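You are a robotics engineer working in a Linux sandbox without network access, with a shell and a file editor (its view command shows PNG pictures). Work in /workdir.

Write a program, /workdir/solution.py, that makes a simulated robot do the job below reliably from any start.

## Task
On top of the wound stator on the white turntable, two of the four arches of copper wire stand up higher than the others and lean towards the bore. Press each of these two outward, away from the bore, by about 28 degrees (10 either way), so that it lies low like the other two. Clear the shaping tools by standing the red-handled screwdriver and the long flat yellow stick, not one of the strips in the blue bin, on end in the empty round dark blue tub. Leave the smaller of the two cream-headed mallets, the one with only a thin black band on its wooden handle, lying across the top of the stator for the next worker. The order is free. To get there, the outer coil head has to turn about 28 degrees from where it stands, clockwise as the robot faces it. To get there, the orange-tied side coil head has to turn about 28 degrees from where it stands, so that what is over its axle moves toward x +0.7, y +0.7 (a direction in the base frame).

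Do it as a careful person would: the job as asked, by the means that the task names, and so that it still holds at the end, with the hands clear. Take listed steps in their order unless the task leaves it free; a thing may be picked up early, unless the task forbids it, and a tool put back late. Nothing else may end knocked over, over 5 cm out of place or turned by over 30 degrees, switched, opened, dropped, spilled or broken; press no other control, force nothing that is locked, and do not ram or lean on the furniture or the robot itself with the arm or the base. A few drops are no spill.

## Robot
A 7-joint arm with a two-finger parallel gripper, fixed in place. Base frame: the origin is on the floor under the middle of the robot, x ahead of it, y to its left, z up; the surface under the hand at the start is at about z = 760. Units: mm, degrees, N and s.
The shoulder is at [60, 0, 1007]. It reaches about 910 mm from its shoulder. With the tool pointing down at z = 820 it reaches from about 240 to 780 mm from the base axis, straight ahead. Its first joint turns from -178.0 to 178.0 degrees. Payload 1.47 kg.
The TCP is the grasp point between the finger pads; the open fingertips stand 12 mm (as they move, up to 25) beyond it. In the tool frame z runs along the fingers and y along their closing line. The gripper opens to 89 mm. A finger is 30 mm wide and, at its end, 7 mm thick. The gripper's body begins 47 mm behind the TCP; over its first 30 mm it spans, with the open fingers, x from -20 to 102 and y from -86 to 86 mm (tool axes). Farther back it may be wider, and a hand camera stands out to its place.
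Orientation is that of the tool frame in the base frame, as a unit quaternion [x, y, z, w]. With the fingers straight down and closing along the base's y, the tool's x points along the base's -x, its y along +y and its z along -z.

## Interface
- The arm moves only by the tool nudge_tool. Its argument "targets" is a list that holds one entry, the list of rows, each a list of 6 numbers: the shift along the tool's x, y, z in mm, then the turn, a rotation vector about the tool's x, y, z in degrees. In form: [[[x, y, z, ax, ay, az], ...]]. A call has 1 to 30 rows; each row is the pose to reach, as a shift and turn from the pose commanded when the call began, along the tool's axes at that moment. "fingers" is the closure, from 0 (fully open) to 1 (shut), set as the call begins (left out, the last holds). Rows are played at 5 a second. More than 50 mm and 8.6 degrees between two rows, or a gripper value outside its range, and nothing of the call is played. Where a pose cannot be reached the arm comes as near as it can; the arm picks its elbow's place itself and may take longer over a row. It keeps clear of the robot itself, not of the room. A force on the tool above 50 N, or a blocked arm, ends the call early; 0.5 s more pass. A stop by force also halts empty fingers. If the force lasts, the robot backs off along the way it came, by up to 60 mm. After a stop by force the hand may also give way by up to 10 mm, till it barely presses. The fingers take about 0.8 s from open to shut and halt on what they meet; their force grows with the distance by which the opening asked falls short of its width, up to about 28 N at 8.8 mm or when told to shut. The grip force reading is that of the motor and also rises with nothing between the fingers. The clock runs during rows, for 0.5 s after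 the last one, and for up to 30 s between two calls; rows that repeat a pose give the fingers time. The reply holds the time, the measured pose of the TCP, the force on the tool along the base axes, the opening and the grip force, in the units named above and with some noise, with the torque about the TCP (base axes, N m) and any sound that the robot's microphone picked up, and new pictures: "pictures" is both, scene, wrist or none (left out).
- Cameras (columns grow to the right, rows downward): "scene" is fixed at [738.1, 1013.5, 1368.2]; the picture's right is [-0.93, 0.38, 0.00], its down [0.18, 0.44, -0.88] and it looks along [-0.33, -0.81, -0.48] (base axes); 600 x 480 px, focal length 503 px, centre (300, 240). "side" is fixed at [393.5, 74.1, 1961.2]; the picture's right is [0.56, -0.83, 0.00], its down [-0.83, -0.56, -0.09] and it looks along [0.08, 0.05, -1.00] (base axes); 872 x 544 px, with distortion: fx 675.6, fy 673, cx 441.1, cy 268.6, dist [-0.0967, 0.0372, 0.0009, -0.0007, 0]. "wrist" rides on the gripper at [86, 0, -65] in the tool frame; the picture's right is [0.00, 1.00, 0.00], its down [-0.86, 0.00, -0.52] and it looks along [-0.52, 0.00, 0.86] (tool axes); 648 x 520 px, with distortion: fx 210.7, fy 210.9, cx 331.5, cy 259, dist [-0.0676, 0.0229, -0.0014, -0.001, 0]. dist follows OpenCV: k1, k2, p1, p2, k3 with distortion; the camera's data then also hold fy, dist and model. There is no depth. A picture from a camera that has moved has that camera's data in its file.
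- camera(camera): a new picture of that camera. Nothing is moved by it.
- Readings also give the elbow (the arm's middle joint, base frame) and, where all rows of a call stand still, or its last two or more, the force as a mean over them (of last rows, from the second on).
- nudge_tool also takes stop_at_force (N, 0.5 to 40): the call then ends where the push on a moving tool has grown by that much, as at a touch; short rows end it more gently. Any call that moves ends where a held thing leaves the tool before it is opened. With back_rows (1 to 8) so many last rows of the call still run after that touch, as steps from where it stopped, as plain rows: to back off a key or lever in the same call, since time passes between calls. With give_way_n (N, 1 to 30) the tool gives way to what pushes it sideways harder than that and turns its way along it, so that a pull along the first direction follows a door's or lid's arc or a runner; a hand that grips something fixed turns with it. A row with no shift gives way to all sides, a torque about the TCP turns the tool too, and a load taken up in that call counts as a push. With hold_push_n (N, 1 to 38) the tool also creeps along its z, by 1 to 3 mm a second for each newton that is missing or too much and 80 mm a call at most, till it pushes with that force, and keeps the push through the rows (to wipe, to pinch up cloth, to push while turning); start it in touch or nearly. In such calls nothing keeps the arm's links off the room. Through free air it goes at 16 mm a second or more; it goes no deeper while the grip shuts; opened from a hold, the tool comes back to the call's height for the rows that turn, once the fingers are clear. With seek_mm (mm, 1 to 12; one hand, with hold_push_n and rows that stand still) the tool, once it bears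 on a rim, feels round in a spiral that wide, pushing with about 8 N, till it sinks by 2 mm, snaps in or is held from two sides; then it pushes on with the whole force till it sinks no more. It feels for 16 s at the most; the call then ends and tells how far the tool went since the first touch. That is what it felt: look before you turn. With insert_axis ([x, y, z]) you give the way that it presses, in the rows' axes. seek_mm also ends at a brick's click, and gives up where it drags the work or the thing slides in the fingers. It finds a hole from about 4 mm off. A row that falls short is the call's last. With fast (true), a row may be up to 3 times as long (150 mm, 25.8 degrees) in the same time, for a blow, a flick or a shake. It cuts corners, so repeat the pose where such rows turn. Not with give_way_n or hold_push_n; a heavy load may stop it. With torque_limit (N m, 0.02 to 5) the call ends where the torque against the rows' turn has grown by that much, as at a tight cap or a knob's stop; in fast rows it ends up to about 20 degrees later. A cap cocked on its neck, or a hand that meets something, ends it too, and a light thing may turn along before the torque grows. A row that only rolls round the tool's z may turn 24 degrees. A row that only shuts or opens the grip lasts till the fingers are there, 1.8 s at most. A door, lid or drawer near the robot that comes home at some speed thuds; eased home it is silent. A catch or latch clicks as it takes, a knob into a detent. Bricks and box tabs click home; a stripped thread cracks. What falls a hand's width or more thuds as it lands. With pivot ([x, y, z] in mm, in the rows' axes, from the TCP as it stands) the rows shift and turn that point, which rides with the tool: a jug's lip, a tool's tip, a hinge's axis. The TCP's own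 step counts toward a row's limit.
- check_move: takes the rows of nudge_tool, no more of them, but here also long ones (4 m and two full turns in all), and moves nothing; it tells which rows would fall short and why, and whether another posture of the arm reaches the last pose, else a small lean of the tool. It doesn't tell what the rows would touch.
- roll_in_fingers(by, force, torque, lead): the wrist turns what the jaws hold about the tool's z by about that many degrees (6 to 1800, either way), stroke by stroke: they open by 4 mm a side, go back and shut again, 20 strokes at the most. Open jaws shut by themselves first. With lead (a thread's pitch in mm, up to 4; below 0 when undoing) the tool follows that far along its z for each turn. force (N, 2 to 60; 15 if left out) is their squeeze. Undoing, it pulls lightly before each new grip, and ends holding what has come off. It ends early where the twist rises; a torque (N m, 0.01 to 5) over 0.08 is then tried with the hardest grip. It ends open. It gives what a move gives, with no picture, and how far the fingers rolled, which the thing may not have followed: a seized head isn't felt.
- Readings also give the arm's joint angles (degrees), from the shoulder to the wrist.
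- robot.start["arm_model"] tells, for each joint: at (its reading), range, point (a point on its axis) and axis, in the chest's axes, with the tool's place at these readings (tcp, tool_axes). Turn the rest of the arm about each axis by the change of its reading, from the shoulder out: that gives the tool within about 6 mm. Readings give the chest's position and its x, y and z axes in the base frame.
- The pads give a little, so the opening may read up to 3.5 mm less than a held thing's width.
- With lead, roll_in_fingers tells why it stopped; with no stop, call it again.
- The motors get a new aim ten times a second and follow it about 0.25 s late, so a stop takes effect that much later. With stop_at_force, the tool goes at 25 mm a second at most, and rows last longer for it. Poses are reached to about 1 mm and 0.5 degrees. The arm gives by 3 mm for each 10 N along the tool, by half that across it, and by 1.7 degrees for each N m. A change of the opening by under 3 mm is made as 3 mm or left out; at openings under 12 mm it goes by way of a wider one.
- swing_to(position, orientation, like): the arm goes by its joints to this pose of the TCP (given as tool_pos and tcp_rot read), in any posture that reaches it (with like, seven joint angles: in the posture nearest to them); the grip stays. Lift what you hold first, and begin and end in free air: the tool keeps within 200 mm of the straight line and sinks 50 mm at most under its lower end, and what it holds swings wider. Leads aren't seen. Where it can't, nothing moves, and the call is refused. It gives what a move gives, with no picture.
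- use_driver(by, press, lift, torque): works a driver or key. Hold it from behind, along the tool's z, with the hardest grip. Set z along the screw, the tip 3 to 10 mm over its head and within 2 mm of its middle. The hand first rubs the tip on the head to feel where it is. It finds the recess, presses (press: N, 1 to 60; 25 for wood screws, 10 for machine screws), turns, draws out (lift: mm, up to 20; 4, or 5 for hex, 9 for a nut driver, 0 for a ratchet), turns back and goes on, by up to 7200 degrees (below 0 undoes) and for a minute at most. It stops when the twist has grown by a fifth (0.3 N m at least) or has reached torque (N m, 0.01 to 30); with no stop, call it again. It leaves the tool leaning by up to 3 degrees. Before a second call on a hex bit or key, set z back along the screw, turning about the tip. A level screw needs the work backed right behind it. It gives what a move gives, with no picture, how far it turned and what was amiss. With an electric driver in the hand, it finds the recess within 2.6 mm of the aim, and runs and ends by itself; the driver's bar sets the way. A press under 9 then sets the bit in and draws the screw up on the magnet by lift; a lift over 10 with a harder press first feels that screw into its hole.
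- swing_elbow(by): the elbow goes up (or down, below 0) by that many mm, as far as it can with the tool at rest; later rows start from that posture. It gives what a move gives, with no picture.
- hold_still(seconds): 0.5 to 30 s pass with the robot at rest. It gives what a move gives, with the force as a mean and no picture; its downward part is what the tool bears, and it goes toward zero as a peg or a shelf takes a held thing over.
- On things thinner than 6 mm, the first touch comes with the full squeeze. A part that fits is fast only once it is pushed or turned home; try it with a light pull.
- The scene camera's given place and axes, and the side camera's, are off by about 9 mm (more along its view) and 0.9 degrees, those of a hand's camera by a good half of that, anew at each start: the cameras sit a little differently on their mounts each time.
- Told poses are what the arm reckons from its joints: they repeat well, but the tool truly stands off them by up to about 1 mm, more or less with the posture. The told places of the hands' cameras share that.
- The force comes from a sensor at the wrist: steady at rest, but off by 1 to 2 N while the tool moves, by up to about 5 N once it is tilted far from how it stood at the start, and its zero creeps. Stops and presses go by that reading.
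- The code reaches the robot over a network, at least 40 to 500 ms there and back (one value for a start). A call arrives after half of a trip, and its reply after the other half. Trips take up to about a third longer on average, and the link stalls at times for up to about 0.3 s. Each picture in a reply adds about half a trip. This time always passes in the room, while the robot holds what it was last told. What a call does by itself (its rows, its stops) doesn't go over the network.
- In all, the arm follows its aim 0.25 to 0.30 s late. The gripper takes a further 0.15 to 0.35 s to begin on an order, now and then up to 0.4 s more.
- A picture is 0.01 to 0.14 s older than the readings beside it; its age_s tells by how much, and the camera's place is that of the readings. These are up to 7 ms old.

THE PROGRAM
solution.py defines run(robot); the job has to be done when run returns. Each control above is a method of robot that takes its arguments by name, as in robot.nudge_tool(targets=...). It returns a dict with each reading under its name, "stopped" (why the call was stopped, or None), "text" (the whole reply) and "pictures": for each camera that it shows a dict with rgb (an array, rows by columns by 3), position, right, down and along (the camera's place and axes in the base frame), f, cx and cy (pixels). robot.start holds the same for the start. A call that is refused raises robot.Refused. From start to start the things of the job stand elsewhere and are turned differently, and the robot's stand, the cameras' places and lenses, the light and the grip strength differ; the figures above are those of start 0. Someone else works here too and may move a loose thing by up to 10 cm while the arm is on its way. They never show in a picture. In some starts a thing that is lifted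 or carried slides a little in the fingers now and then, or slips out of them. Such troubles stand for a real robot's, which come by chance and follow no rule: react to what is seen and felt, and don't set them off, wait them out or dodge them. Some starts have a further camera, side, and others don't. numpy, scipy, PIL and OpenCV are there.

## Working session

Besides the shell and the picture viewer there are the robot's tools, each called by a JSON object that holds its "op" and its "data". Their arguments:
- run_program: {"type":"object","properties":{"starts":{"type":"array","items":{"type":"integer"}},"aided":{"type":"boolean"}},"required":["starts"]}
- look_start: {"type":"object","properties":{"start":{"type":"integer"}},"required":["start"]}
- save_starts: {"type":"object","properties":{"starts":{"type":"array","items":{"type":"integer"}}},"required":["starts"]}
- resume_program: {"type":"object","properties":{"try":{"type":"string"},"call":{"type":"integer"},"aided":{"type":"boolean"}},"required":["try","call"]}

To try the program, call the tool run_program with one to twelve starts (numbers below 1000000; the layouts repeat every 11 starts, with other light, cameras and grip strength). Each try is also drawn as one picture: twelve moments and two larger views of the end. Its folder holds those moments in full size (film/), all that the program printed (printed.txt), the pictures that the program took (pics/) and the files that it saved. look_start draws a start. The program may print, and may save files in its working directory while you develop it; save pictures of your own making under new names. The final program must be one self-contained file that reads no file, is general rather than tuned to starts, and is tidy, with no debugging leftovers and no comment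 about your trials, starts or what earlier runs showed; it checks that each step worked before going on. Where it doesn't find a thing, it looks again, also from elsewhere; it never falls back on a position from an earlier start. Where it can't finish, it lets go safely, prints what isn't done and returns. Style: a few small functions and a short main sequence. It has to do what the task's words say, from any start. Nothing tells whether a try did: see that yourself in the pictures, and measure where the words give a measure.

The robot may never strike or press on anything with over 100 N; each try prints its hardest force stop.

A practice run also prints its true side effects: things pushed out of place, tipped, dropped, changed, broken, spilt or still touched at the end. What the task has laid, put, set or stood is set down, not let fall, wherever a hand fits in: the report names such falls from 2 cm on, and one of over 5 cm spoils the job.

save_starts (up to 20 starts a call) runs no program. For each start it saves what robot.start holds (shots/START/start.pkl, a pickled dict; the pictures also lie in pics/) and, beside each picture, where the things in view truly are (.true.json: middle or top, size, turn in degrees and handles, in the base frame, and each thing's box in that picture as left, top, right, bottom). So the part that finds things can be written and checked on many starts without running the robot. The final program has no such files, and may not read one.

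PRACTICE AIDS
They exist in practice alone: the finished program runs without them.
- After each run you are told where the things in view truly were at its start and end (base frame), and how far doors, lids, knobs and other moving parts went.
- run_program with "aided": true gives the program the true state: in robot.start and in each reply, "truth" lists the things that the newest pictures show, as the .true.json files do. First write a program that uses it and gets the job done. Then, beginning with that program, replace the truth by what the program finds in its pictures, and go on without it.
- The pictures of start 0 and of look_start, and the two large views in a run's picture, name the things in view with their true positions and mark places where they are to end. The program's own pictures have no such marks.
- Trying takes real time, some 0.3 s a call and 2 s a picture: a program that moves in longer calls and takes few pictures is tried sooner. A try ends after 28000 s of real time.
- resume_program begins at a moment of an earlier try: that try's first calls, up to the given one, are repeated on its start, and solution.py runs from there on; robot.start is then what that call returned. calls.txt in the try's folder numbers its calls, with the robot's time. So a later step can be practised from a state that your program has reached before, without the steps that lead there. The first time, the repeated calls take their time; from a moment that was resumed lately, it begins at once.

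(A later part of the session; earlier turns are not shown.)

{"op": "run_program", "data": {"starts": [2001,4260,5333,8640,12345,456789]}}

```text
start 2001: the program ran to its end; ended at 470 s after 234 calls; force stops 0; side effects: none; picture: runs/040_start2001/film.png
truly, at the start (base frame, mm): outer coil head middle [551.0, 118.0, 971.0], turned to -28.0 degrees (shut -30.0, open 14.0); orange-tied side coil head middle [544.0, 174.0, 973.0], turned to -28.0 degrees (shut -30.0, open 14.0); red screwdriver middle [338.0, 334.0, 769.0], turned -113.0 degrees; dark blue tub middle [455.0, 331.0, 803.0], turned -90.0 degrees; yellow slot stick middle [536.0, 538.0, 769.0], turned -85.0 degrees; small nylon mallet middle [571.0, -54.0, 774.0], turned -154.0 degrees; wound stator middle [518.0, 148.0, 872.0], turned -135.0 degrees; untied side coil head middle [488.0, 118.0, 964.0], turned to -0.0 degrees (shut -30.0, open 14.0); inner coil head middle [488.0, 182.0, 964.0], turned to -0.0 degrees (shut -30.0, open 36.0); insulation paper strip middle [482.0, -49.0, 760.0], its own corners [[426.0, -33.0, 760.0], [425.0, -42.0, 760.0], [538.0, -65.0, 760.0], [540.0, -56.0, 760.0]], 100% lying open; thread offcut middle [340.0, 127.0, 761.0]; turntable middle [520.0, 150.0, 776.0], turned to 0.0 degrees (shut 0.0, open 360.0); turntable base middle [520.0, 150.0, 765.0], turned -90.0 degrees
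truly, at the end (base frame, mm): outer coil head middle [563.0, 115.0, 962.0], turned to -0.5 degrees (shut -30.0, open 14.0); orange-tied side coil head middle [548.0, 185.0, 965.0], turned to -3.4 degrees (shut -30.0, open 14.0); red screwdriver middle [461.0, 330.0, 841.0], turned -31.0 degrees; dark blue tub middle [455.0, 331.0, 803.0], turned -90.0 degrees; yellow slot stick middle [415.0, 342.0, 835.0], turned 165.0 degrees; small nylon mallet middle [523.0, 126.0, 982.0], turned -82.0 degrees; wound stator middle [518.0, 148.0, 872.0], turned -129.0 degrees; untied side coil head middle [492.0, 115.0, 964.0], turned to -0.3 degrees (shut -30.0, open 14.0); inner coil head middle [486.0, 178.0, 964.0], turned to -0.2 degrees (shut -30.0, open 36.0); turntable middle [520.0, 150.0, 776.0], turned to 6.0 degrees (shut 0.0, open 360.0); turntable base middle [520.0, 150.0, 765.0], turned -90.0 degrees; insulation paper strip middle [482.0, -49.0, 760.0], its own corners [[426.0, -33.0, 760.0], [425.0, -42.0, 760.0], [538.0, -65.0, 760.0], [540.0, -56.0, 760.0]], 100% lying open; insulation paper strip middle [697.0, 116.0, 760.0], its own corners [[702.0, 171.0, 760.0], [685.0, 62.0, 760.0], [691.0, 61.0, 760.0], [709.0, 170.0, 760.0]], 100% lying open; thread offcut middle [340.0, 127.0, 761.0]
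truly, parts that move: outer coil head turns from -30 (shut) to 14 (open) degrees: -28 at the start, -28 to -0.5 on the way, -0.5 at the end; orange-tied side coil head turns from -30 (shut) to 14 (open) degrees: -28 at the start, -28 to -3.4 on the way, -3.4 at the end; untied side coil head turns from -30 (shut) to 14 (open) degrees: -0 at the start, -0.3 to -0 on the way, -0.3 at the end; inner coil head turns from -30 (shut) to 36 (open) degrees: -0 at the start, -0.2 to -0 on the way, -0.2 at the end; turntable turns from 0 (shut) to 360 (open) degrees: 0 at the start, -0.5 to 6.5 on the way, 6 at the end; cradle roller turns from 0 (shut) to 360 (open) degrees: -0 at the start, -0 to -0 on the way, -0 at the end; tongs arm turns from 0 (shut) to 17 (open) degrees: -0 at the start, -0 to -0 on the way, -0 at the end; cradle roller turns from 0 (shut) to 360 (open) degrees: -0 at the start, -0 to -0 on the way, -0 at the end

start 4260: the program ran to its end; ended at 543 s after 261 calls; force stops 0; side effects: none; picture: runs/040_start4260/film.png
truly, at the start (base frame, mm): outer coil head middle [509.0, -271.0, 971.0], turned to -28.0 degrees (shut -30.0, open 14.0); orange-tied side coil head middle [543.0, -226.0, 973.0], turned to -28.0 degrees (shut -30.0, open 14.0); red screwdriver middle [576.0, 37.0, 769.0], turned -119.0 degrees; dark blue tub middle [629.0, -49.0, 803.0], turned -135.0 degrees; yellow slot stick middle [794.0, 37.0, 769.0], turned -130.0 degrees; small nylon mallet middle [401.0, -407.0, 774.0], turned 161.0 degrees; wound stator middle [506.0, -226.0, 872.0], turned -180.0 degrees; untied side coil head middle [464.0, -226.0, 964.0], turned to -0.0 degrees (shut -30.0, open 14.0); inner coil head middle [509.0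, -181.0, 964.0], turned to -0.0 degrees (shut -30.0, open 36.0); insulation paper strip middle [342.0, -340.0, 760.0], its own corners [[313.0, -290.0, 760.0], [306.0, -295.0, 760.0], [370.0, -391.0, 760.0], [378.0, -386.0, 760.0]], 100% lying open
truly, at the end (base frame, mm): outer coil head middle [511.0, -281.0, 963.0], turned to -1.8 degrees (shut -30.0, open 14.0); orange-tied side coil head middle [556.0, -225.0, 963.0], turned to 2.2 degrees (shut -30.0, open 14.0); red screwdriver middle [632.0, -53.0, 841.0], turned -72.0 degrees; dark blue tub middle [629.0, -49.0, 803.0], turned -135.0 degrees; yellow slot stick middle [610.0, -19.0, 830.0], turned 117.0 degrees; small nylon mallet middle [492.0, -243.0, 982.0], turned -141.0 degrees; wound stator middle [506.0, -227.0, 872.0], turned -178.0 degrees; untied side coil head middle [464.0, -228.0, 964.0], turned to -0.3 degrees (shut -30.0, open 14.0); inner coil head middle [508.0, -182.0, 964.0], turned to -0.2 degrees (shut -30.0, open 36.0); turntable middle [509.0, -226.0, 776.0], turned to 1.8 degrees (shut 0.0, open 360.0); turntable base middle [509.0, -226.0, 765.0], turned -135.0 degrees; insulation paper strip middle [342.0, -340.0, 760.0], its own corners [[313.0, -290.0, 760.0], [306.0, -295.0, 760.0], [370.0, -391.0, 760.0], [378.0, -386.0, 760.0]], 100% lying open; insulation paper strip middle [610.0, -375.0, 760.0], its own corners [[653.0, -340.0, 760.0], [563.0, -405.0, 760.0], [567.0, -411.0, 760.0], [657.0, -346.0, 760.0]], 100% lying open; thread offcut middle [365.0, -115.0, 761.0]
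truly, parts that move: outer coil head turns from -30 (shut) to 14 (open) degrees: -28 at the start, -28 to -1.8 on the way, -1.8 at the end; orange-tied side coil head turns from -30 (shut) to 14 (open) degrees: -28 at the start, -28 to 2.2 on the way, 2.2 at the end; untied side coil head turns from -30 (shut) to 14 (open) degrees: -0 at the start, -0.3 to -0 on the way, -0.3 at the end; inner coil head turns from -30 (shut) to 36 (open) degrees: -0 at the start, -0.2 to -0 on the way, -0.2 at the end; turntable turns from 0 (shut) to 360 (open) degrees: 0 at the start, -1.3 to 3.6 on the way, 1.8 at the end; cradle roller turns from 0 (shut) to 360 (open) degrees: -0 at the start, -0 to -0 on the way, -0 at the end; tongs arm turns from 0 (shut) to 17 (open) degrees: -0 at the start, -0 to -0 on the way, -0 at the end; cradle roller turns from 0 (shut) to 360 (open) degrees: -0 at the start, -0 to -0 on the way, -0 at the end

start 5333: the program ran to its end; ended at 444 s after 207 calls; force stops 0; side effects: none; picture: runs/040_start5333/film.png
truly, at the start (base frame, mm): outer coil head middle [509.0, -341.0, 971.0], turned to -28.0 degrees (shut -30.0, open 14.0); orange-tied side coil head middle [543.0, -297.0, 973.0], turned to -28.0 degrees (shut -30.0, open 14.0); red screwdriver middle [548.0, -17.0, 769.0], turned -148.0 degrees; dark blue tub middle [629.0, -120.0, 803.0], turned -135.0 degrees; yellow slot stick middle [794.0, -34.0, 769.0], turned -130.0 degrees; small nylon mallet middle [401.0, -478.0, 774.0], turned 161.0 degrees; wound stator middle [506.0, -297.0, 872.0], turned -180.0 degrees; untied side coil head middle [464.0, -297.0, 964.0], turned to -0.0 degrees (shut -30.0, open 14.0); inner coil head middle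 [509.0, -252.0, 964.0], turned to -0.0 degrees (shut -30.0, open 36.0)
truly, at the end (base frame, mm): outer coil head middle [514.0, -351.0, 962.0], turned to -1.5 degrees (shut -30.0, open 14.0); orange-tied side coil head middle [553.0, -293.0, 965.0], turned to -4.0 degrees (shut -30.0, open 14.0); red screwdriver middle [630.0, -122.0, 841.0], turned -92.0 degrees; dark blue tub middle [629.0, -120.0, 803.0], turned -135.0 degrees; yellow slot stick middle [588.0, -120.0, 835.0], turned -172.0 degrees; small nylon mallet middle [494.0, -317.0, 982.0], turned -130.0 degrees; wound stator middle [506.0, -297.0, 872.0], turned -175.0 degrees; untied side coil head middle [464.0, -301.0, 964.0], turned to -0.3 degrees (shut -30.0, open 14.0); inner coil head middle [505.0, -253.0, 964.0], turned to -0.2 degrees (shut -30.0, open 36.0); turntable middle [509.0, -297.0, 776.0], turned to 5.2 degrees (shut 0.0, open 360.0); turntable base middle [509.0, -297.0, 765.0], turned -135.0 degrees; insulation paper strip middle [342.0, -411.0, 760.0], its own corners [[313.0, -360.0, 760.0], [306.0, -365.0, 760.0], [370.0, -462.0, 760.0], [378.0, -457.0, 760.0]], 100% lying open; insulation paper strip middle [610.0, -446.0, 760.0], its own corners [[653.0, -411.0, 760.0], [563.0, -476.0, 760.0], [567.0, -481.0, 760.0], [657.0, -417.0, 760.0]], 100% lying open; thread offcut middle [365.0, -186.0, 761.0]
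truly, parts that move: outer coil head turns from -30 (shut) to 14 (open) degrees: -28 at the start, -28 to -1.5 on the way, -1.5 at the end; orange-tied side coil head turns from -30 (shut) to 14 (open) degrees: -28 at the start, -28 to -4 on the way, -4 at the end; untied side coil head turns from -30 (shut) to 14 (open) degrees: -0 at the start, -0.3 to -0 on the way, -0.3 at the end; inner coil head turns from -30 (shut) to 36 (open) degrees: -0 at the start, -0.2 to -0 on the way, -0.2 at the end; turntable turns from 0 (shut) to 360 (open) degrees: 0 at the start, -0.5 to 6.3 on the way, 5.2 at the end; cradle roller turns from 0 (shut) to 360 (open) degrees: -0 at the start, -0 to -0 on the way, -0 at the end; tongs arm turns from 0 (shut) to 17 (open) degrees: -0 at the start, -0 to -0 on the way, -0 at the end; cradle roller turns from 0 (shut) to 360 (open) degrees: -0 at the start, -0 to -0 on the way, -0 at the end

start 8640: the program ran to its end; ended at 443 s after 226 calls; force stops 0; side effects: none; picture: runs/040_start8640/film.png
truly, at the start (base frame, mm): outer coil head middle [501.0, 118.0, 971.0], turned to -28.0 degrees (shut -30.0, open 14.0); orange-tied side coil head middle [494.0, 174.0, 973.0], turned to -28.0 degrees (shut -30.0, open 14.0); red screwdriver middle [326.0, 371.0, 769.0], turned -96.0 degrees; dark blue tub middle [423.0, 348.0, 803.0], turned -18.0 degrees; yellow slot stick middle [486.0, 537.0, 769.0], turned -85.0 degrees; small nylon mallet middle [521.0, -54.0, 774.0], turned -154.0 degrees; wound stator middle [468.0, 148.0, 872.0], turned -135.0 degrees; untied side coil head middle [438.0, 118.0, 964.0], turned to -0.0 degrees (shut -30.0, open 14.0); inner coil head middle [438.0, 182.0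, 964.0], turned to -0.0 degrees (shut -30.0, open 36.0); turntable middle [470.0, 150.0, 776.0], turned to 0.0 degrees (shut 0.0, open 360.0); thread offcut middle [290.0, 127.0, 761.0]; turntable base middle [470.0, 150.0, 765.0], turned -90.0 degrees; insulation paper strip middle [432.0, -49.0, 760.0], its own corners [[376.0, -33.0, 760.0], [375.0, -42.0, 760.0], [488.0, -65.0, 760.0], [490.0, -56.0, 760.0]], 100% lying open
truly, at the end (base frame, mm): outer coil head middle [508.0, 110.0, 962.0], turned to 0.6 degrees (shut -30.0, open 14.0); orange-tied side coil head middle [503.0, 181.0, 964.0], turned to -1.6 degrees (shut -30.0, open 14.0); red screwdriver middle [422.0, 347.0, 841.0], turned 0.0 degrees; dark blue tub middle [423.0, 348.0, 803.0], turned -18.0 degrees; yellow slot stick middle [383.0, 358.0, 835.0], turned 166.0 degrees; small nylon mallet middle [473.0, 126.0, 982.0], turned -89.0 degrees; wound stator middle [468.0, 148.0, 872.0], turned -136.0 degrees; untied side coil head middle [438.0, 118.0, 964.0], turned to -0.2 degrees (shut -30.0, open 14.0); inner coil head middle [439.0, 182.0, 964.0], turned to -0.2 degrees (shut -30.0, open 36.0); turntable middle [470.0, 150.0, 776.0], turned to -1.1 degrees (shut 0.0, open 360.0); turntable base middle [470.0, 150.0, 765.0], turned -90.0 degrees; insulation paper strip middle [647.0, 116.0, 760.0], its own corners [[652.0, 171.0, 760.0], [635.0, 62.0, 760.0], [641.0, 61.0, 760.0], [659.0, 170.0, 760.0]], 100% lying open; nylon shaping mandrel middle [726.0, 283.0, 832.0], turned -90.0 degrees; insulation paper strip middle [432.0, -49.0, 760.0], its own corners [[376.0, -33.0, 760.0], [375.0, -42.0, 760.0], [488.0, -65.0, 760.0], [490.0, -56.0, 760.0]], 100% lying open
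truly, parts that move: outer coil head turns from -30 (shut) to 14 (open) degrees: -28 at the start, -28 to 0.6 on the way, 0.6 at the end; orange-tied side coil head turns from -30 (shut) to 14 (open) degrees: -28 at the start, -28 to -1.6 on the way, -1.6 at the end; untied side coil head turns from -30 (shut) to 14 (open) degrees: -0 at the start, -0.3 to -0 on the way, -0.2 at the end; inner coil head turns from -30 (shut) to 36 (open) degrees: -0 at the start, -0.2 to -0 on the way, -0.2 at the end; turntable turns from 0 (shut) to 360 (open) degrees: 0 at the start, -3.9 to 3.4 on the way, -1.1 at the end; cradle roller turns from 0 (shut) to 360 (open) degrees: -0 at the start, -0 to -0 on the way, -0 at the end; cradle roller turns from 0 (shut) to 360 (open) degrees: -0 at the start, -0 to -0 on the way, -0 at the end; cradle roller turns from 0 (shut) to 360 (open) degrees: -0 at the start, -0 to -0 on the way, -0 at the end

start 12345: the program ran to its end; ended at 495 s after 240 calls; force stops 0; side effects: none; picture: runs/040_start12345/film.png
truly, at the start (base frame, mm): outer coil head middle [509.0, -271.0, 971.0], turned to -28.0 degrees (shut -30.0, open 14.0); orange-tied side coil head middle [543.0, -226.0, 973.0], turned to -28.0 degrees (shut -30.0, open 14.0); red screwdriver middle [576.0, 37.0, 769.0], turned -119.0 degrees; dark blue tub middle [629.0, -49.0, 803.0], turned -135.0 degrees; yellow slot stick middle [794.0, 37.0, 769.0], turned -130.0 degrees; small nylon mallet middle [401.0, -407.0, 774.0], turned 161.0 degrees; wound stator middle [506.0, -226.0, 872.0], turned -180.0 degrees
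truly, at the end (base frame, mm): outer coil head middle [508.0, -281.0, 962.0], turned to -1.1 degrees (shut -30.0, open 14.0); orange-tied side coil head middle [553.0, -227.0, 965.0], turned to -4.3 degrees (shut -30.0, open 14.0); red screwdriver middle [632.0, -54.0, 841.0], turned -72.0 degrees; dark blue tub middle [629.0, -49.0, 803.0], turned -135.0 degrees; yellow slot stick middle [611.0, -18.0, 830.0], turned 117.0 degrees; small nylon mallet middle [490.0, -242.0, 983.0], turned -142.0 degrees; wound stator middle [506.0, -226.0, 872.0], turned 179.0 degrees; untied side coil head middle [464.0, -226.0, 964.0], turned to -0.3 degrees (shut -30.0, open 14.0); inner coil head middle [510.0, -182.0, 964.0], turned to -0.2 degrees (shut -30.0, open 36.0); turntable middle [509.0, -226.0, 776.0], turned to -0.8 degrees (shut 0.0, open 360.0); insulation paper strip middle [342.0, -340.0, 760.0], its own corners [[313.0, -290.0, 760.0], [306.0, -295.0, 760.0], [370.0, -391.0, 760.0], [378.0, -386.0, 760.0]], 100% lying open; insulation paper strip middle [610.0, -375.0, 760.0], its own corners [[653.0, -340.0, 760.0], [563.0, -405.0, 760.0], [567.0, -410.0, 760.0], [657.0, -346.0, 760.0]], 100% lying open; thread offcut middle [365.0, -115.0, 761.0]
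truly, parts that move: outer coil head turns from -30 (shut) to 14 (open) degrees: -28 at the start, -28 to -1.1 on the way, -1.1 at the end; orange-tied side coil head turns from -30 (shut) to 14 (open) degrees: -28 at the start, -28 to -4.3 on the way, -4.3 at the end; inner coil head turns from -30 (shut) to 36 (open) degrees: -0 at the start, -0.2 to -0 on the way, -0.2 at the end; untied side coil head turns from -30 (shut) to 14 (open) degrees: -0 at the start, -0.3 to -0 on the way, -0.3 at the end; turntable turns from 0 (shut) to 360 (open) degrees: 0 at the start, -1.6 to 3.6 on the way, -0.8 at the end; long-nose pliers handle turns from 0 (shut) to 32 (open) degrees: 0 at the start, 0 to 0 on the way, 0 at the end; cradle roller turns from 0 (shut) to 360 (open) degrees: -0 at the start, -0 to -0 on the way, -0 at the end; tongs arm turns from 0 (shut) to 17 (open) degrees: -0 at the start, -0 to -0 on the way, -0 at the end

start 456789: the program ran to its end; ended at 458 s after 254 calls; force stops 0; side effects: none; picture: runs/040_start456789/film.png
truly, at the start (base frame, mm): outer coil head middle [509.0, -271.0, 971.0], turned to -28.0 degrees (shut -30.0, open 14.0); orange-tied side coil head middle [543.0, -226.0, 973.0], turned to -28.0 degrees (shut -30.0, open 14.0); red screwdriver middle [576.0, 37.0, 769.0], turned -119.0 degrees; dark blue tub middle [629.0, -49.0, 803.0], turned -135.0 degrees; yellow slot stick middle [794.0, 37.0, 769.0], turned -130.0 degrees; small nylon mallet middle [401.0, -407.0, 774.0], turned 161.0 degrees; wound stator middle [506.0, -226.0, 872.0], turned -180.0 degrees
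truly, at the end (base frame, mm): outer coil head middle [510.0, -281.0, 962.0], turned to -1.2 degrees (shut -30.0, open 14.0); orange-tied side coil head middle [553.0, -225.0, 966.0], turned to -4.8 degrees (shut -30.0, open 14.0); red screwdriver middle [631.0, -53.0, 841.0], turned -62.0 degrees; dark blue tub middle [629.0, -49.0, 803.0], turned -135.0 degrees; yellow slot stick middle [606.0, -14.0, 836.0], turned 119.0 degrees; small nylon mallet middle [493.0, -245.0, 982.0], turned -135.0 degrees; wound stator middle [506.0, -226.0, 872.0], turned -179.0 degrees; untied side coil head middle [464.0, -227.0, 964.0], turned to -0.2 degrees (shut -30.0, open 14.0); inner coil head middle [508.0, -182.0, 964.0], turned to -0.2 degrees (shut -30.0, open 36.0); turntable middle [509.0, -226.0, 776.0], turned to 1.2 degrees (shut 0.0, open 360.0); turntable base middle [509.0, -226.0, 765.0], turned -135.0 degrees; insulation paper strip middle [342.0, -340.0, 760.0], its own corners [[313.0, -290.0, 760.0], [306.0, -295.0, 760.0], [370.0, -391.0, 760.0], [378.0, -386.0, 760.0]], 100% lying open; insulation paper strip middle [610.0, -375.0, 760.0], its own corners [[653.0, -340.0, 760.0], [563.0, -405.0, 760.0], [567.0, -410.0, 760.0], [657.0, -346.0, 760.0]], 100% lying open; thread offcut middle [365.0, -115.0, 761.0]; nylon shaping mandrel middle [784.0, -313.0, 832.0], turned -135.0 degrees
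truly, parts that move: outer coil head turns from -30 (shut) to 14 (open) degrees: -28 at the start, -28 to -1.2 on the way, -1.2 at the end; orange-tied side coil head turns from -30 (shut) to 14 (open) degrees: -28 at the start, -28 to -4.8 on the way, -4.8 at the end; inner coil head turns from -30 (shut) to 36 (open) degrees: -0 at the start, -0.2 to -0 on the way, -0.2 at the end; untied side coil head turns from -30 (shut) to 14 (open) degrees: -0 at the start, -0.3 to -0 on the way, -0.2 at the end; turntable turns from 0 (shut) to 360 (open) degrees: 0 at the start, -2.2 to 3.5 on the way, 1.2 at the end; cradle roller turns from 0 (shut) to 360 (open) degrees: -0 at the start, -0 to -0 on the way, -0 at the end; tongs arm turns from 0 (shut) to 17 (open) degrees: -0 at the start, -0 to -0 on the way, -0 at the end; cradle roller turns from 0 (shut) to 360 (open) degrees: -0 at the start, -0 to -0 on the way, -0 at the end
```

{"op": "run_program", "data": {"starts": [700,701,702,703,704]}}

```text
start 700: the program ran to its end; ended at 620 s after 290 calls; force stops 0; side effects: none; picture: runs/041_start700/film.png
truly, at the start (base frame, mm): outer coil head middle [451.0, 68.0, 971.0], turned to -28.0 degrees (shut -30.0, open 14.0); orange-tied side coil head middle [444.0, 124.0, 973.0], turned to -28.0 degrees (shut -30.0, open 14.0); red screwdriver middle [245.0, 263.0, 769.0], turned -69.0 degrees; dark blue tub middle [362.0, 326.0, 803.0], turned -11.0 degrees; yellow slot stick middle [436.0, 487.0, 769.0], turned -85.0 degrees; small nylon mallet middle [471.0, -104.0, 774.0], turned -154.0 degrees; wound stator middle [418.0, 98.0, 872.0], turned -135.0 degrees; inner coil head middle [388.0, 132.0, 964.0], turned to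 -0.0 degrees (shut -30.0, open 36.0); untied side coil head middle [388.0, 68.0, 964.0], turned to -0.0 degrees (shut -30.0, open 14.0); cradle roller middle [539.0, 437.0, 792.0], turned to -0.0 degrees (shut 0.0, open 360.0); flat file middle [399.0, 501.0, 767.0], turned -7.0 degrees; orange tie scrap middle [322.0, 477.0, 760.0], its own corners [[317.0, 493.0, 760.0], [317.0, 478.0, 760.0], [327.0, 462.0, 760.0], [326.0, 493.0, 760.0]], 100% lying open; paper offcut middle [500.0, 386.0, 760.0], its own corners [[497.0, 398.0, 760.0], [495.0, 374.0, 760.0], [503.0, 374.0, 760.0], [505.0, 397.0, 760.0]], 100% lying open; bent paper strip middle [522.0, 279.0, 760.0], its own corners [[501.0, 296.0, 760.0], [519.0, 239.0, 760.0], [527.0, 242.0, 760.0], [548.0, 302.0, 760.0]], 100% lying open; tongs arm middle [371.0, 606.0, 800.0], turned to -0.0 degrees (shut 0.0, open 17.0); cradle roller middle [616.0, 382.0, 792.0], turned to -0.0 degrees (shut 0.0, open 360.0)
truly, at the end (base frame, mm): outer coil head middle [458.0, 60.0, 962.0], turned to 0.2 degrees (shut -30.0, open 14.0); orange-tied side coil head middle [454.0, 131.0, 963.0], turned to 2.0 degrees (shut -30.0, open 14.0); red screwdriver middle [364.0, 323.0, 841.0], turned -39.0 degrees; dark blue tub middle [362.0, 326.0, 803.0], turned -11.0 degrees; yellow slot stick middle [326.0, 316.0, 831.0], turned -164.0 degrees; small nylon mallet middle [422.0, 75.0, 981.0], turned -90.0 degrees; wound stator middle [418.0, 98.0, 872.0], turned -137.0 degrees; untied side coil head middle [387.0, 69.0, 964.0], turned to -0.3 degrees (shut -30.0, open 14.0); inner coil head middle [390.0, 133.0, 964.0], turned to -0.2 degrees (shut -30.0, open 36.0); turntable middle [420.0, 100.0, 776.0], turned to -2.2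 degrees (shut 0.0, open 360.0); turntable base middle [420.0, 100.0, 765.0], turned -90.0 degrees; nylon shaping mandrel middle [676.0, 233.0, 832.0], turned -90.0 degrees; insulation paper strip middle [597.0, 66.0, 760.0], its own corners [[602.0, 121.0, 760.0], [585.0, 12.0, 760.0], [591.0, 11.0, 760.0], [609.0, 120.0, 760.0]], 100% lying open; insulation paper strip middle [382.0, -99.0, 760.0], its own corners [[326.0, -83.0, 760.0], [324.0, -92.0, 760.0], [438.0, -115.0, 760.0], [440.0, -106.0, 760.0]], 100% lying open
truly, parts that move: outer coil head turns from -30 (shut) to 14 (open) degrees: -28 at the start, -28 to 0.2 on the way, 0.2 at the end; orange-tied side coil head turns from -30 (shut) to 14 (open) degrees: -28 at the start, -28 to 2 on the way, 2 at the end; inner coil head turns from -30 (shut) to 36 (open) degrees: -0 at the start, -0.2 to -0 on the way, -0.2 at the end; untied side coil head turns from -30 (shut) to 14 (open) degrees: -0 at the start, -0.3 to -0 on the way, -0.3 at the end; cradle roller turns from 0 (shut) to 360 (open) degrees: -0 at the start, -0 to -0 on the way, -0 at the end; tongs arm turns from 0 (shut) to 17 (open) degrees: -0 at the start, -0 to -0 on the way, -0 at the end; cradle roller turns from 0 (shut) to 360 (open) degrees: -0 at the start, -0 to -0 on the way, -0 at the end; turntable turns from 0 (shut) to 360 (open) degrees: 0 at the start, -3.8 to 3.3 on the way, -2.2 at the end

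start 701: the program ran to its end; ended at 436 s after 204 calls; force stops 0; side effects: none; picture: runs/041_start701/film.png
truly, at the start (base frame, mm): outer coil head middle [438.0, -271.0, 971.0], turned to -28.0 degrees (shut -30.0, open 14.0); orange-tied side coil head middle [473.0, -226.0, 973.0], turned to -28.0 degrees (shut -30.0, open 14.0); red screwdriver middle [570.0, 103.0, 769.0], turned -46.0 degrees; dark blue tub middle [535.0, -35.0, 803.0], turned -106.0 degrees; yellow slot stick middle [724.0, 37.0, 769.0], turned -130.0 degrees; small nylon mallet middle [330.0, -407.0, 774.0], turned 161.0 degrees; wound stator middle [435.0, -226.0, 872.0], turned -180.0 degrees; inner coil head middle [438.0, -181.0, 964.0], turned to -0.0 degrees (shut -30.0, open 36.0); untied side coil head middle [393.0, -226.0, 964.0], turned to -0.0 degrees (shut -30.0, open 14.0); thread offcut middle [295.0, -115.0, 761.0]; turntable middle [438.0, -226.0, 776.0], turned to 0.0 degrees (shut 0.0, open 360.0); turntable base middle [438.0, -226.0, 765.0], turned -135.0 degrees
truly, at the end (base frame, mm): outer coil head middle [440.0, -282.0, 961.0], turned to 1.0 degrees (shut -30.0, open 14.0); orange-tied side coil head middle [484.0, -225.0, 963.0], turned to 0.6 degrees (shut -30.0, open 14.0); red screwdriver middle [536.0, -39.0, 841.0], turned -88.0 degrees; dark blue tub middle [535.0, -35.0, 803.0], turned -106.0 degrees; yellow slot stick middle [502.0, -17.0, 831.0], turned 151.0 degrees; small nylon mallet middle [424.0, -246.0, 981.0], turned -132.0 degrees; wound stator middle [436.0, -227.0, 872.0], turned -179.0 degrees; untied side coil head middle [393.0, -228.0, 964.0], turned to -0.3 degrees (shut -30.0, open 14.0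); inner coil head middle [438.0, -182.0, 964.0], turned to -0.2 degrees (shut -30.0, open 36.0); turntable middle [439.0, -226.0, 776.0], turned to 1.4 degrees (shut 0.0, open 360.0); turntable base middle [439.0, -226.0, 765.0], turned -135.0 degrees; insulation paper strip middle [539.0, -375.0, 760.0], its own corners [[582.0, -340.0, 760.0], [493.0, -405.0, 760.0], [497.0, -410.0, 760.0], [586.0, -346.0, 760.0]], 100% lying open; nylon shaping mandrel middle [714.0, -313.0, 832.0], turned -135.0 degrees; insulation paper strip middle [271.0, -340.0, 760.0], its own corners [[242.0, -290.0, 760.0], [235.0, -295.0, 760.0], [299.0, -391.0, 760.0], [307.0, -386.0, 760.0]], 100% lying open
truly, parts that move: outer coil head turns from -30 (shut) to 14 (open) degrees: -28 at the start, -28 to 1 on the way, 1 at the end; orange-tied side coil head turns from -30 (shut) to 14 (open) degrees: -28 at the start, -28 to 0.6 on the way, 0.6 at the end; inner coil head turns from -30 (shut) to 36 (open) degrees: -0 at the start, -0.2 to -0 on the way, -0.2 at the end; untied side coil head turns from -30 (shut) to 14 (open) degrees: -0 at the start, -0.3 to -0 on the way, -0.3 at the end; turntable turns from 0 (shut) to 360 (open) degrees: 0 at the start, -1.9 to 5.2 on the way, 1.4 at the end; cradle roller turns from 0 (shut) to 360 (open) degrees: -0 at the start, -0 to -0 on the way, -0 at the end; tongs arm turns from 0 (shut) to 17 (open) degrees: -0 at the start, -0 to -0 on the way, -0 at the end; cradle roller turns from 0 (shut) to 360 (open) degrees: -0 at the start, -0 to -0 on the way, -0 at the end

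start 702: the program ran to its end; ended at 416 s after 236 calls; force stops 0; side effects: none; picture: runs/041_start702/film.png
truly, at the start (base frame, mm): outer coil head middle [509.0, -341.0, 971.0], turned to -28.0 degrees (shut -30.0, open 14.0); orange-tied side coil head middle [543.0, -297.0, 973.0], turned to -28.0 degrees (shut -30.0, open 14.0); red screwdriver middle [548.0, -17.0, 769.0], turned -148.0 degrees; dark blue tub middle [629.0, -120.0, 803.0], turned -135.0 degrees; yellow slot stick middle [794.0, -34.0, 769.0], turned -130.0 degrees; small nylon mallet middle [401.0, -478.0, 774.0], turned 161.0 degrees; wound stator middle [506.0, -297.0, 872.0], turned -180.0 degrees
truly, at the end (base frame, mm): outer coil head middle [510.0, -352.0, 963.0], turned to -1.8 degrees (shut -30.0, open 14.0); orange-tied side coil head middle [553.0, -297.0, 966.0], turned to -5.4 degrees (shut -30.0, open 14.0); red screwdriver middle [634.0, -121.0, 841.0], turned -31.0 degrees; dark blue tub middle [629.0, -120.0, 803.0], turned -135.0 degrees; yellow slot stick middle [612.0, -87.0, 831.0], turned 116.0 degrees; small nylon mallet middle [491.0, -314.0, 983.0], turned -143.0 degrees; wound stator middle [506.0, -297.0, 872.0], turned -179.0 degrees; untied side coil head middle [464.0, -298.0, 964.0], turned to -0.3 degrees (shut -30.0, open 14.0); inner coil head middle [509.0, -252.0, 964.0], turned to -0.2 degrees (shut -30.0, open 36.0); turntable middle [509.0, -297.0, 776.0], turned to 0.5 degrees (shut 0.0, open 360.0); insulation paper strip middle [342.0, -411.0, 760.0], its own corners [[313.0, -360.0, 760.0], [306.0, -365.0, 760.0], [370.0, -462.0, 760.0], [378.0, -457.0, 760.0]], 100% lying open; insulation paper strip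 middle [610.0, -446.0, 760.0], its own corners [[653.0, -411.0, 760.0], [563.0, -476.0, 760.0], [567.0, -481.0, 760.0], [657.0, -417.0, 760.0]], 100% lying open; thread offcut middle [365.0, -186.0, 761.0]
truly, parts that move: outer coil head turns from -30 (shut) to 14 (open) degrees: -28 at the start, -28 to -1.8 on the way, -1.8 at the end; orange-tied side coil head turns from -30 (shut) to 14 (open) degrees: -28 at the start, -28 to -5.4 on the way, -5.4 at the end; inner coil head turns from -30 (shut) to 36 (open) degrees: -0 at the start, -0.2 to -0 on the way, -0.2 at the end; untied side coil head turns from -30 (shut) to 14 (open) degrees: -0 at the start, -0.3 to -0 on the way, -0.3 at the end; turntable turns from 0 (shut) to 360 (open) degrees: 0 at the start, -2.2 to 3.8 on the way, 0.5 at the end; long-nose pliers handle turns from 0 (shut) to 32 (open) degrees: 0 at the start, 0 to 0 on the way, 0 at the end; cradle roller turns from 0 (shut) to 360 (open) degrees: -0 at the start, -0 to -0 on the way, -0 at the end; tongs arm turns from 0 (shut) to 17 (open) degrees: -0 at the start, -0 to -0 on the way, -0 at the end

start 703: the program ran to its end; ended at 405 s after 215 calls; force stops 0; side effects: none; picture: runs/041_start703/film.png
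truly, at the start (base frame, mm): outer coil head middle [551.0, 118.0, 971.0], turned to -28.0 degrees (shut -30.0, open 14.0); orange-tied side coil head middle [544.0, 174.0, 973.0], turned to -28.0 degrees (shut -30.0, open 14.0); red screwdriver middle [338.0, 334.0, 769.0], turned -113.0 degrees; dark blue tub middle [455.0, 331.0, 803.0], turned -90.0 degrees; yellow slot stick middle [536.0, 537.0, 769.0], turned -85.0 degrees; small nylon mallet middle [571.0, -54.0, 774.0], turned -154.0 degrees; wound stator middle [518.0, 148.0, 872.0], turned -135.0 degrees; untied side coil head middle [488.0, 118.0, 964.0], turned to -0.0 degrees (shut -30.0, open 14.0); inner coil head middle [488.0, 182.0, 964.0], turned to -0.0 degrees (shut -30.0, open 36.0); thread offcut middle [340.0, 127.0, 761.0]
truly, at the end (base frame, mm): outer coil head middle [560.0, 112.0, 962.0], turned to -0.5 degrees (shut -30.0, open 14.0); orange-tied side coil head middle [551.0, 182.0, 965.0], turned to -3.6 degrees (shut -30.0, open 14.0); red screwdriver middle [462.0, 332.0, 841.0], turned -38.0 degrees; dark blue tub middle [455.0, 331.0, 803.0], turned -90.0 degrees; yellow slot stick middle [415.0, 342.0, 835.0], turned 162.0 degrees; small nylon mallet middle [520.0, 125.0, 982.0], turned -90.0 degrees; wound stator middle [518.0, 148.0, 872.0], turned -133.0 degrees; untied side coil head middle [489.0, 117.0, 964.0], turned to -0.2 degrees (shut -30.0, open 14.0); inner coil head middle [488.0, 181.0, 964.0], turned to -0.2 degrees (shut -30.0, open 36.0); turntable middle [520.0, 150.0, 776.0], turned to 1.7 degrees (shut 0.0, open 360.0); turntable base middle [520.0, 150.0, 765.0], turned -90.0 degrees; insulation paper strip middle [482.0, -49.0, 760.0], its own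 corners [[426.0, -34.0, 760.0], [425.0, -42.0, 760.0], [538.0, -65.0, 760.0], [540.0, -56.0, 760.0]], 100% lying open; insulation paper strip middle [697.0, 116.0, 760.0], its own corners [[702.0, 171.0, 760.0], [685.0, 62.0, 760.0], [691.0, 61.0, 760.0], [709.0, 170.0, 760.0]], 100% lying open; thread offcut middle [340.0, 127.0, 761.0]
truly, parts that move: outer coil head turns from -30 (shut) to 14 (open) degrees: -28 at the start, -28 to -0.5 on the way, -0.5 at the end; orange-tied side coil head turns from -30 (shut) to 14 (open) degrees: -28 at the start, -28 to -3.6 on the way, -3.6 at the end; untied side coil head turns from -30 (shut) to 14 (open) degrees: -0 at the start, -0.3 to -0 on the way, -0.2 at the end; inner coil head turns from -30 (shut) to 36 (open) degrees: -0 at the start, -0.2 to -0 on the way, -0.2 at the end; turntable turns from 0 (shut) to 360 (open) degrees: 0 at the start, -1.4 to 3.9 on the way, 1.7 at the end; cradle roller turns from 0 (shut) to 360 (open) degrees: -0 at the start, -0 to -0 on the way, -0 at the end; tongs arm turns from 0 (shut) to 17 (open) degrees: -0 at the start, -0 to -0 on the way, -0 at the end; cradle roller turns from 0 (shut) to 360 (open) degrees: -0 at the start, -0 to -0 on the way, -0 at the end

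start 704: the program ran to its end; ended at 371 s after 200 calls; force stops 0; side effects: none; picture: runs/041_start704/film.png
truly, at the start (base frame, mm): outer coil head middle [551.0, 68.0, 971.0], turned to -28.0 degrees (shut -30.0, open 14.0); orange-tied side coil head middle [544.0, 124.0, 973.0], turned to -28.0 degrees (shut -30.0, open 14.0); red screwdriver middle [394.0, 444.0, 769.0], turned 2.0 degrees; dark blue tub middle [462.0, 310.0, 803.0], turned 91.0 degrees; yellow slot stick middle [536.0, 487.0, 769.0], turned -85.0 degrees; small nylon mallet middle [571.0, -104.0, 774.0], turned -154.0 degrees; wound stator middle [518.0, 98.0, 872.0], turned -135.0 degrees; inner coil head middle [488.0, 132.0, 964.0], turned to -0.0 degrees (shut -30.0, open 36.0); untied side coil head middle [488.0, 68.0, 964.0], turned to -0.0 degrees (shut -30.0, open 14.0); thread offcut middle [340.0, 77.0, 761.0]
truly, at the end (base frame, mm): outer coil head middle [560.0, 62.0, 962.0], turned to 0.5 degrees (shut -30.0, open 14.0); orange-tied side coil head middle [551.0, 132.0, 965.0], turned to -3.4 degrees (shut -30.0, open 14.0); red screwdriver middle [466.0, 306.0, 841.0], turned 101.0 degrees; dark blue tub middle [462.0, 310.0, 803.0], turned 91.0 degrees; yellow slot stick middle [421.0, 321.0, 836.0], turned 166.0 degrees; small nylon mallet middle [521.0, 76.0, 982.0], turned -90.0 degrees; wound stator middle [518.0, 98.0, 872.0], turned -133.0 degrees; untied side coil head middle [489.0, 67.0, 964.0], turned to -0.2 degrees (shut -30.0, open 14.0); inner coil head middle [488.0, 131.0, 964.0], turned to -0.1 degrees (shut -30.0, open 36.0); turntable middle [520.0, 100.0, 776.0], turned to 1.5 degrees (shut 0.0, open 360.0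); turntable base middle [520.0, 100.0, 765.0], turned -90.0 degrees; insulation paper strip middle [482.0, -99.0, 760.0], its own corners [[426.0, -84.0, 760.0], [424.0, -92.0, 760.0], [538.0, -115.0, 760.0], [540.0, -106.0, 760.0]], 100% lying open; insulation paper strip middle [697.0, 66.0, 760.0], its own corners [[702.0, 121.0, 760.0], [685.0, 12.0, 760.0], [691.0, 11.0, 760.0], [709.0, 120.0, 760.0]], 100% lying open; thread offcut middle [340.0, 77.0, 761.0]
truly, parts that move: outer coil head turns from -30 (shut) to 14 (open) degrees: -28 at the start, -28 to 0.5 on the way, 0.5 at the end; orange-tied side coil head turns from -30 (shut) to 14 (open) degrees: -28 at the start, -28 to -3.4 on the way, -3.4 at the end; inner coil head turns from -30 (shut) to 36 (open) degrees: -0 at the start, -0.1 to -0 on the way, -0.1 at the end; untied side coil head turns from -30 (shut) to 14 (open) degrees: -0 at the start, -0.2 to -0 on the way, -0.2 at the end; turntable turns from 0 (shut) to 360 (open) degrees: 0 at the start, -1.8 to 3.8 on the way, 1.5 at the end; cradle roller turns from 0 (shut) to 360 (open) degrees: -0 at the start, -0 to -0 on the way, -0 at the end; tongs arm turns from 0 (shut) to 17 (open) degrees: -0 at the start, -0 to -0 on the way, -0 at the end; cradle roller turns from 0 (shut) to 360 (open) degrees: -0 at the start, -0 to -0 on the way, -0 at the end
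```

```bash
cd /workdir; cmp solution.py dev/final_036.py && echo same; wc -l solution.py; ls runs | tail -30
```

```text
same
990 solution.py
036_start105
036_start106
036_start107
036_start108
036_start109
036_start110
037_start110
038_start12345
038_start2001
038_start23456
038_start3117
038_start345678
038_start4260
038_start456789
038_start5333
038_start6482
038_start7519
038_start8640
038_start9777
040_start12345
040_start2001
040_start4260
040_start456789
040_start5333
040_start8640
041_start700
041_start701
041_start702
041_start703
041_start704
```

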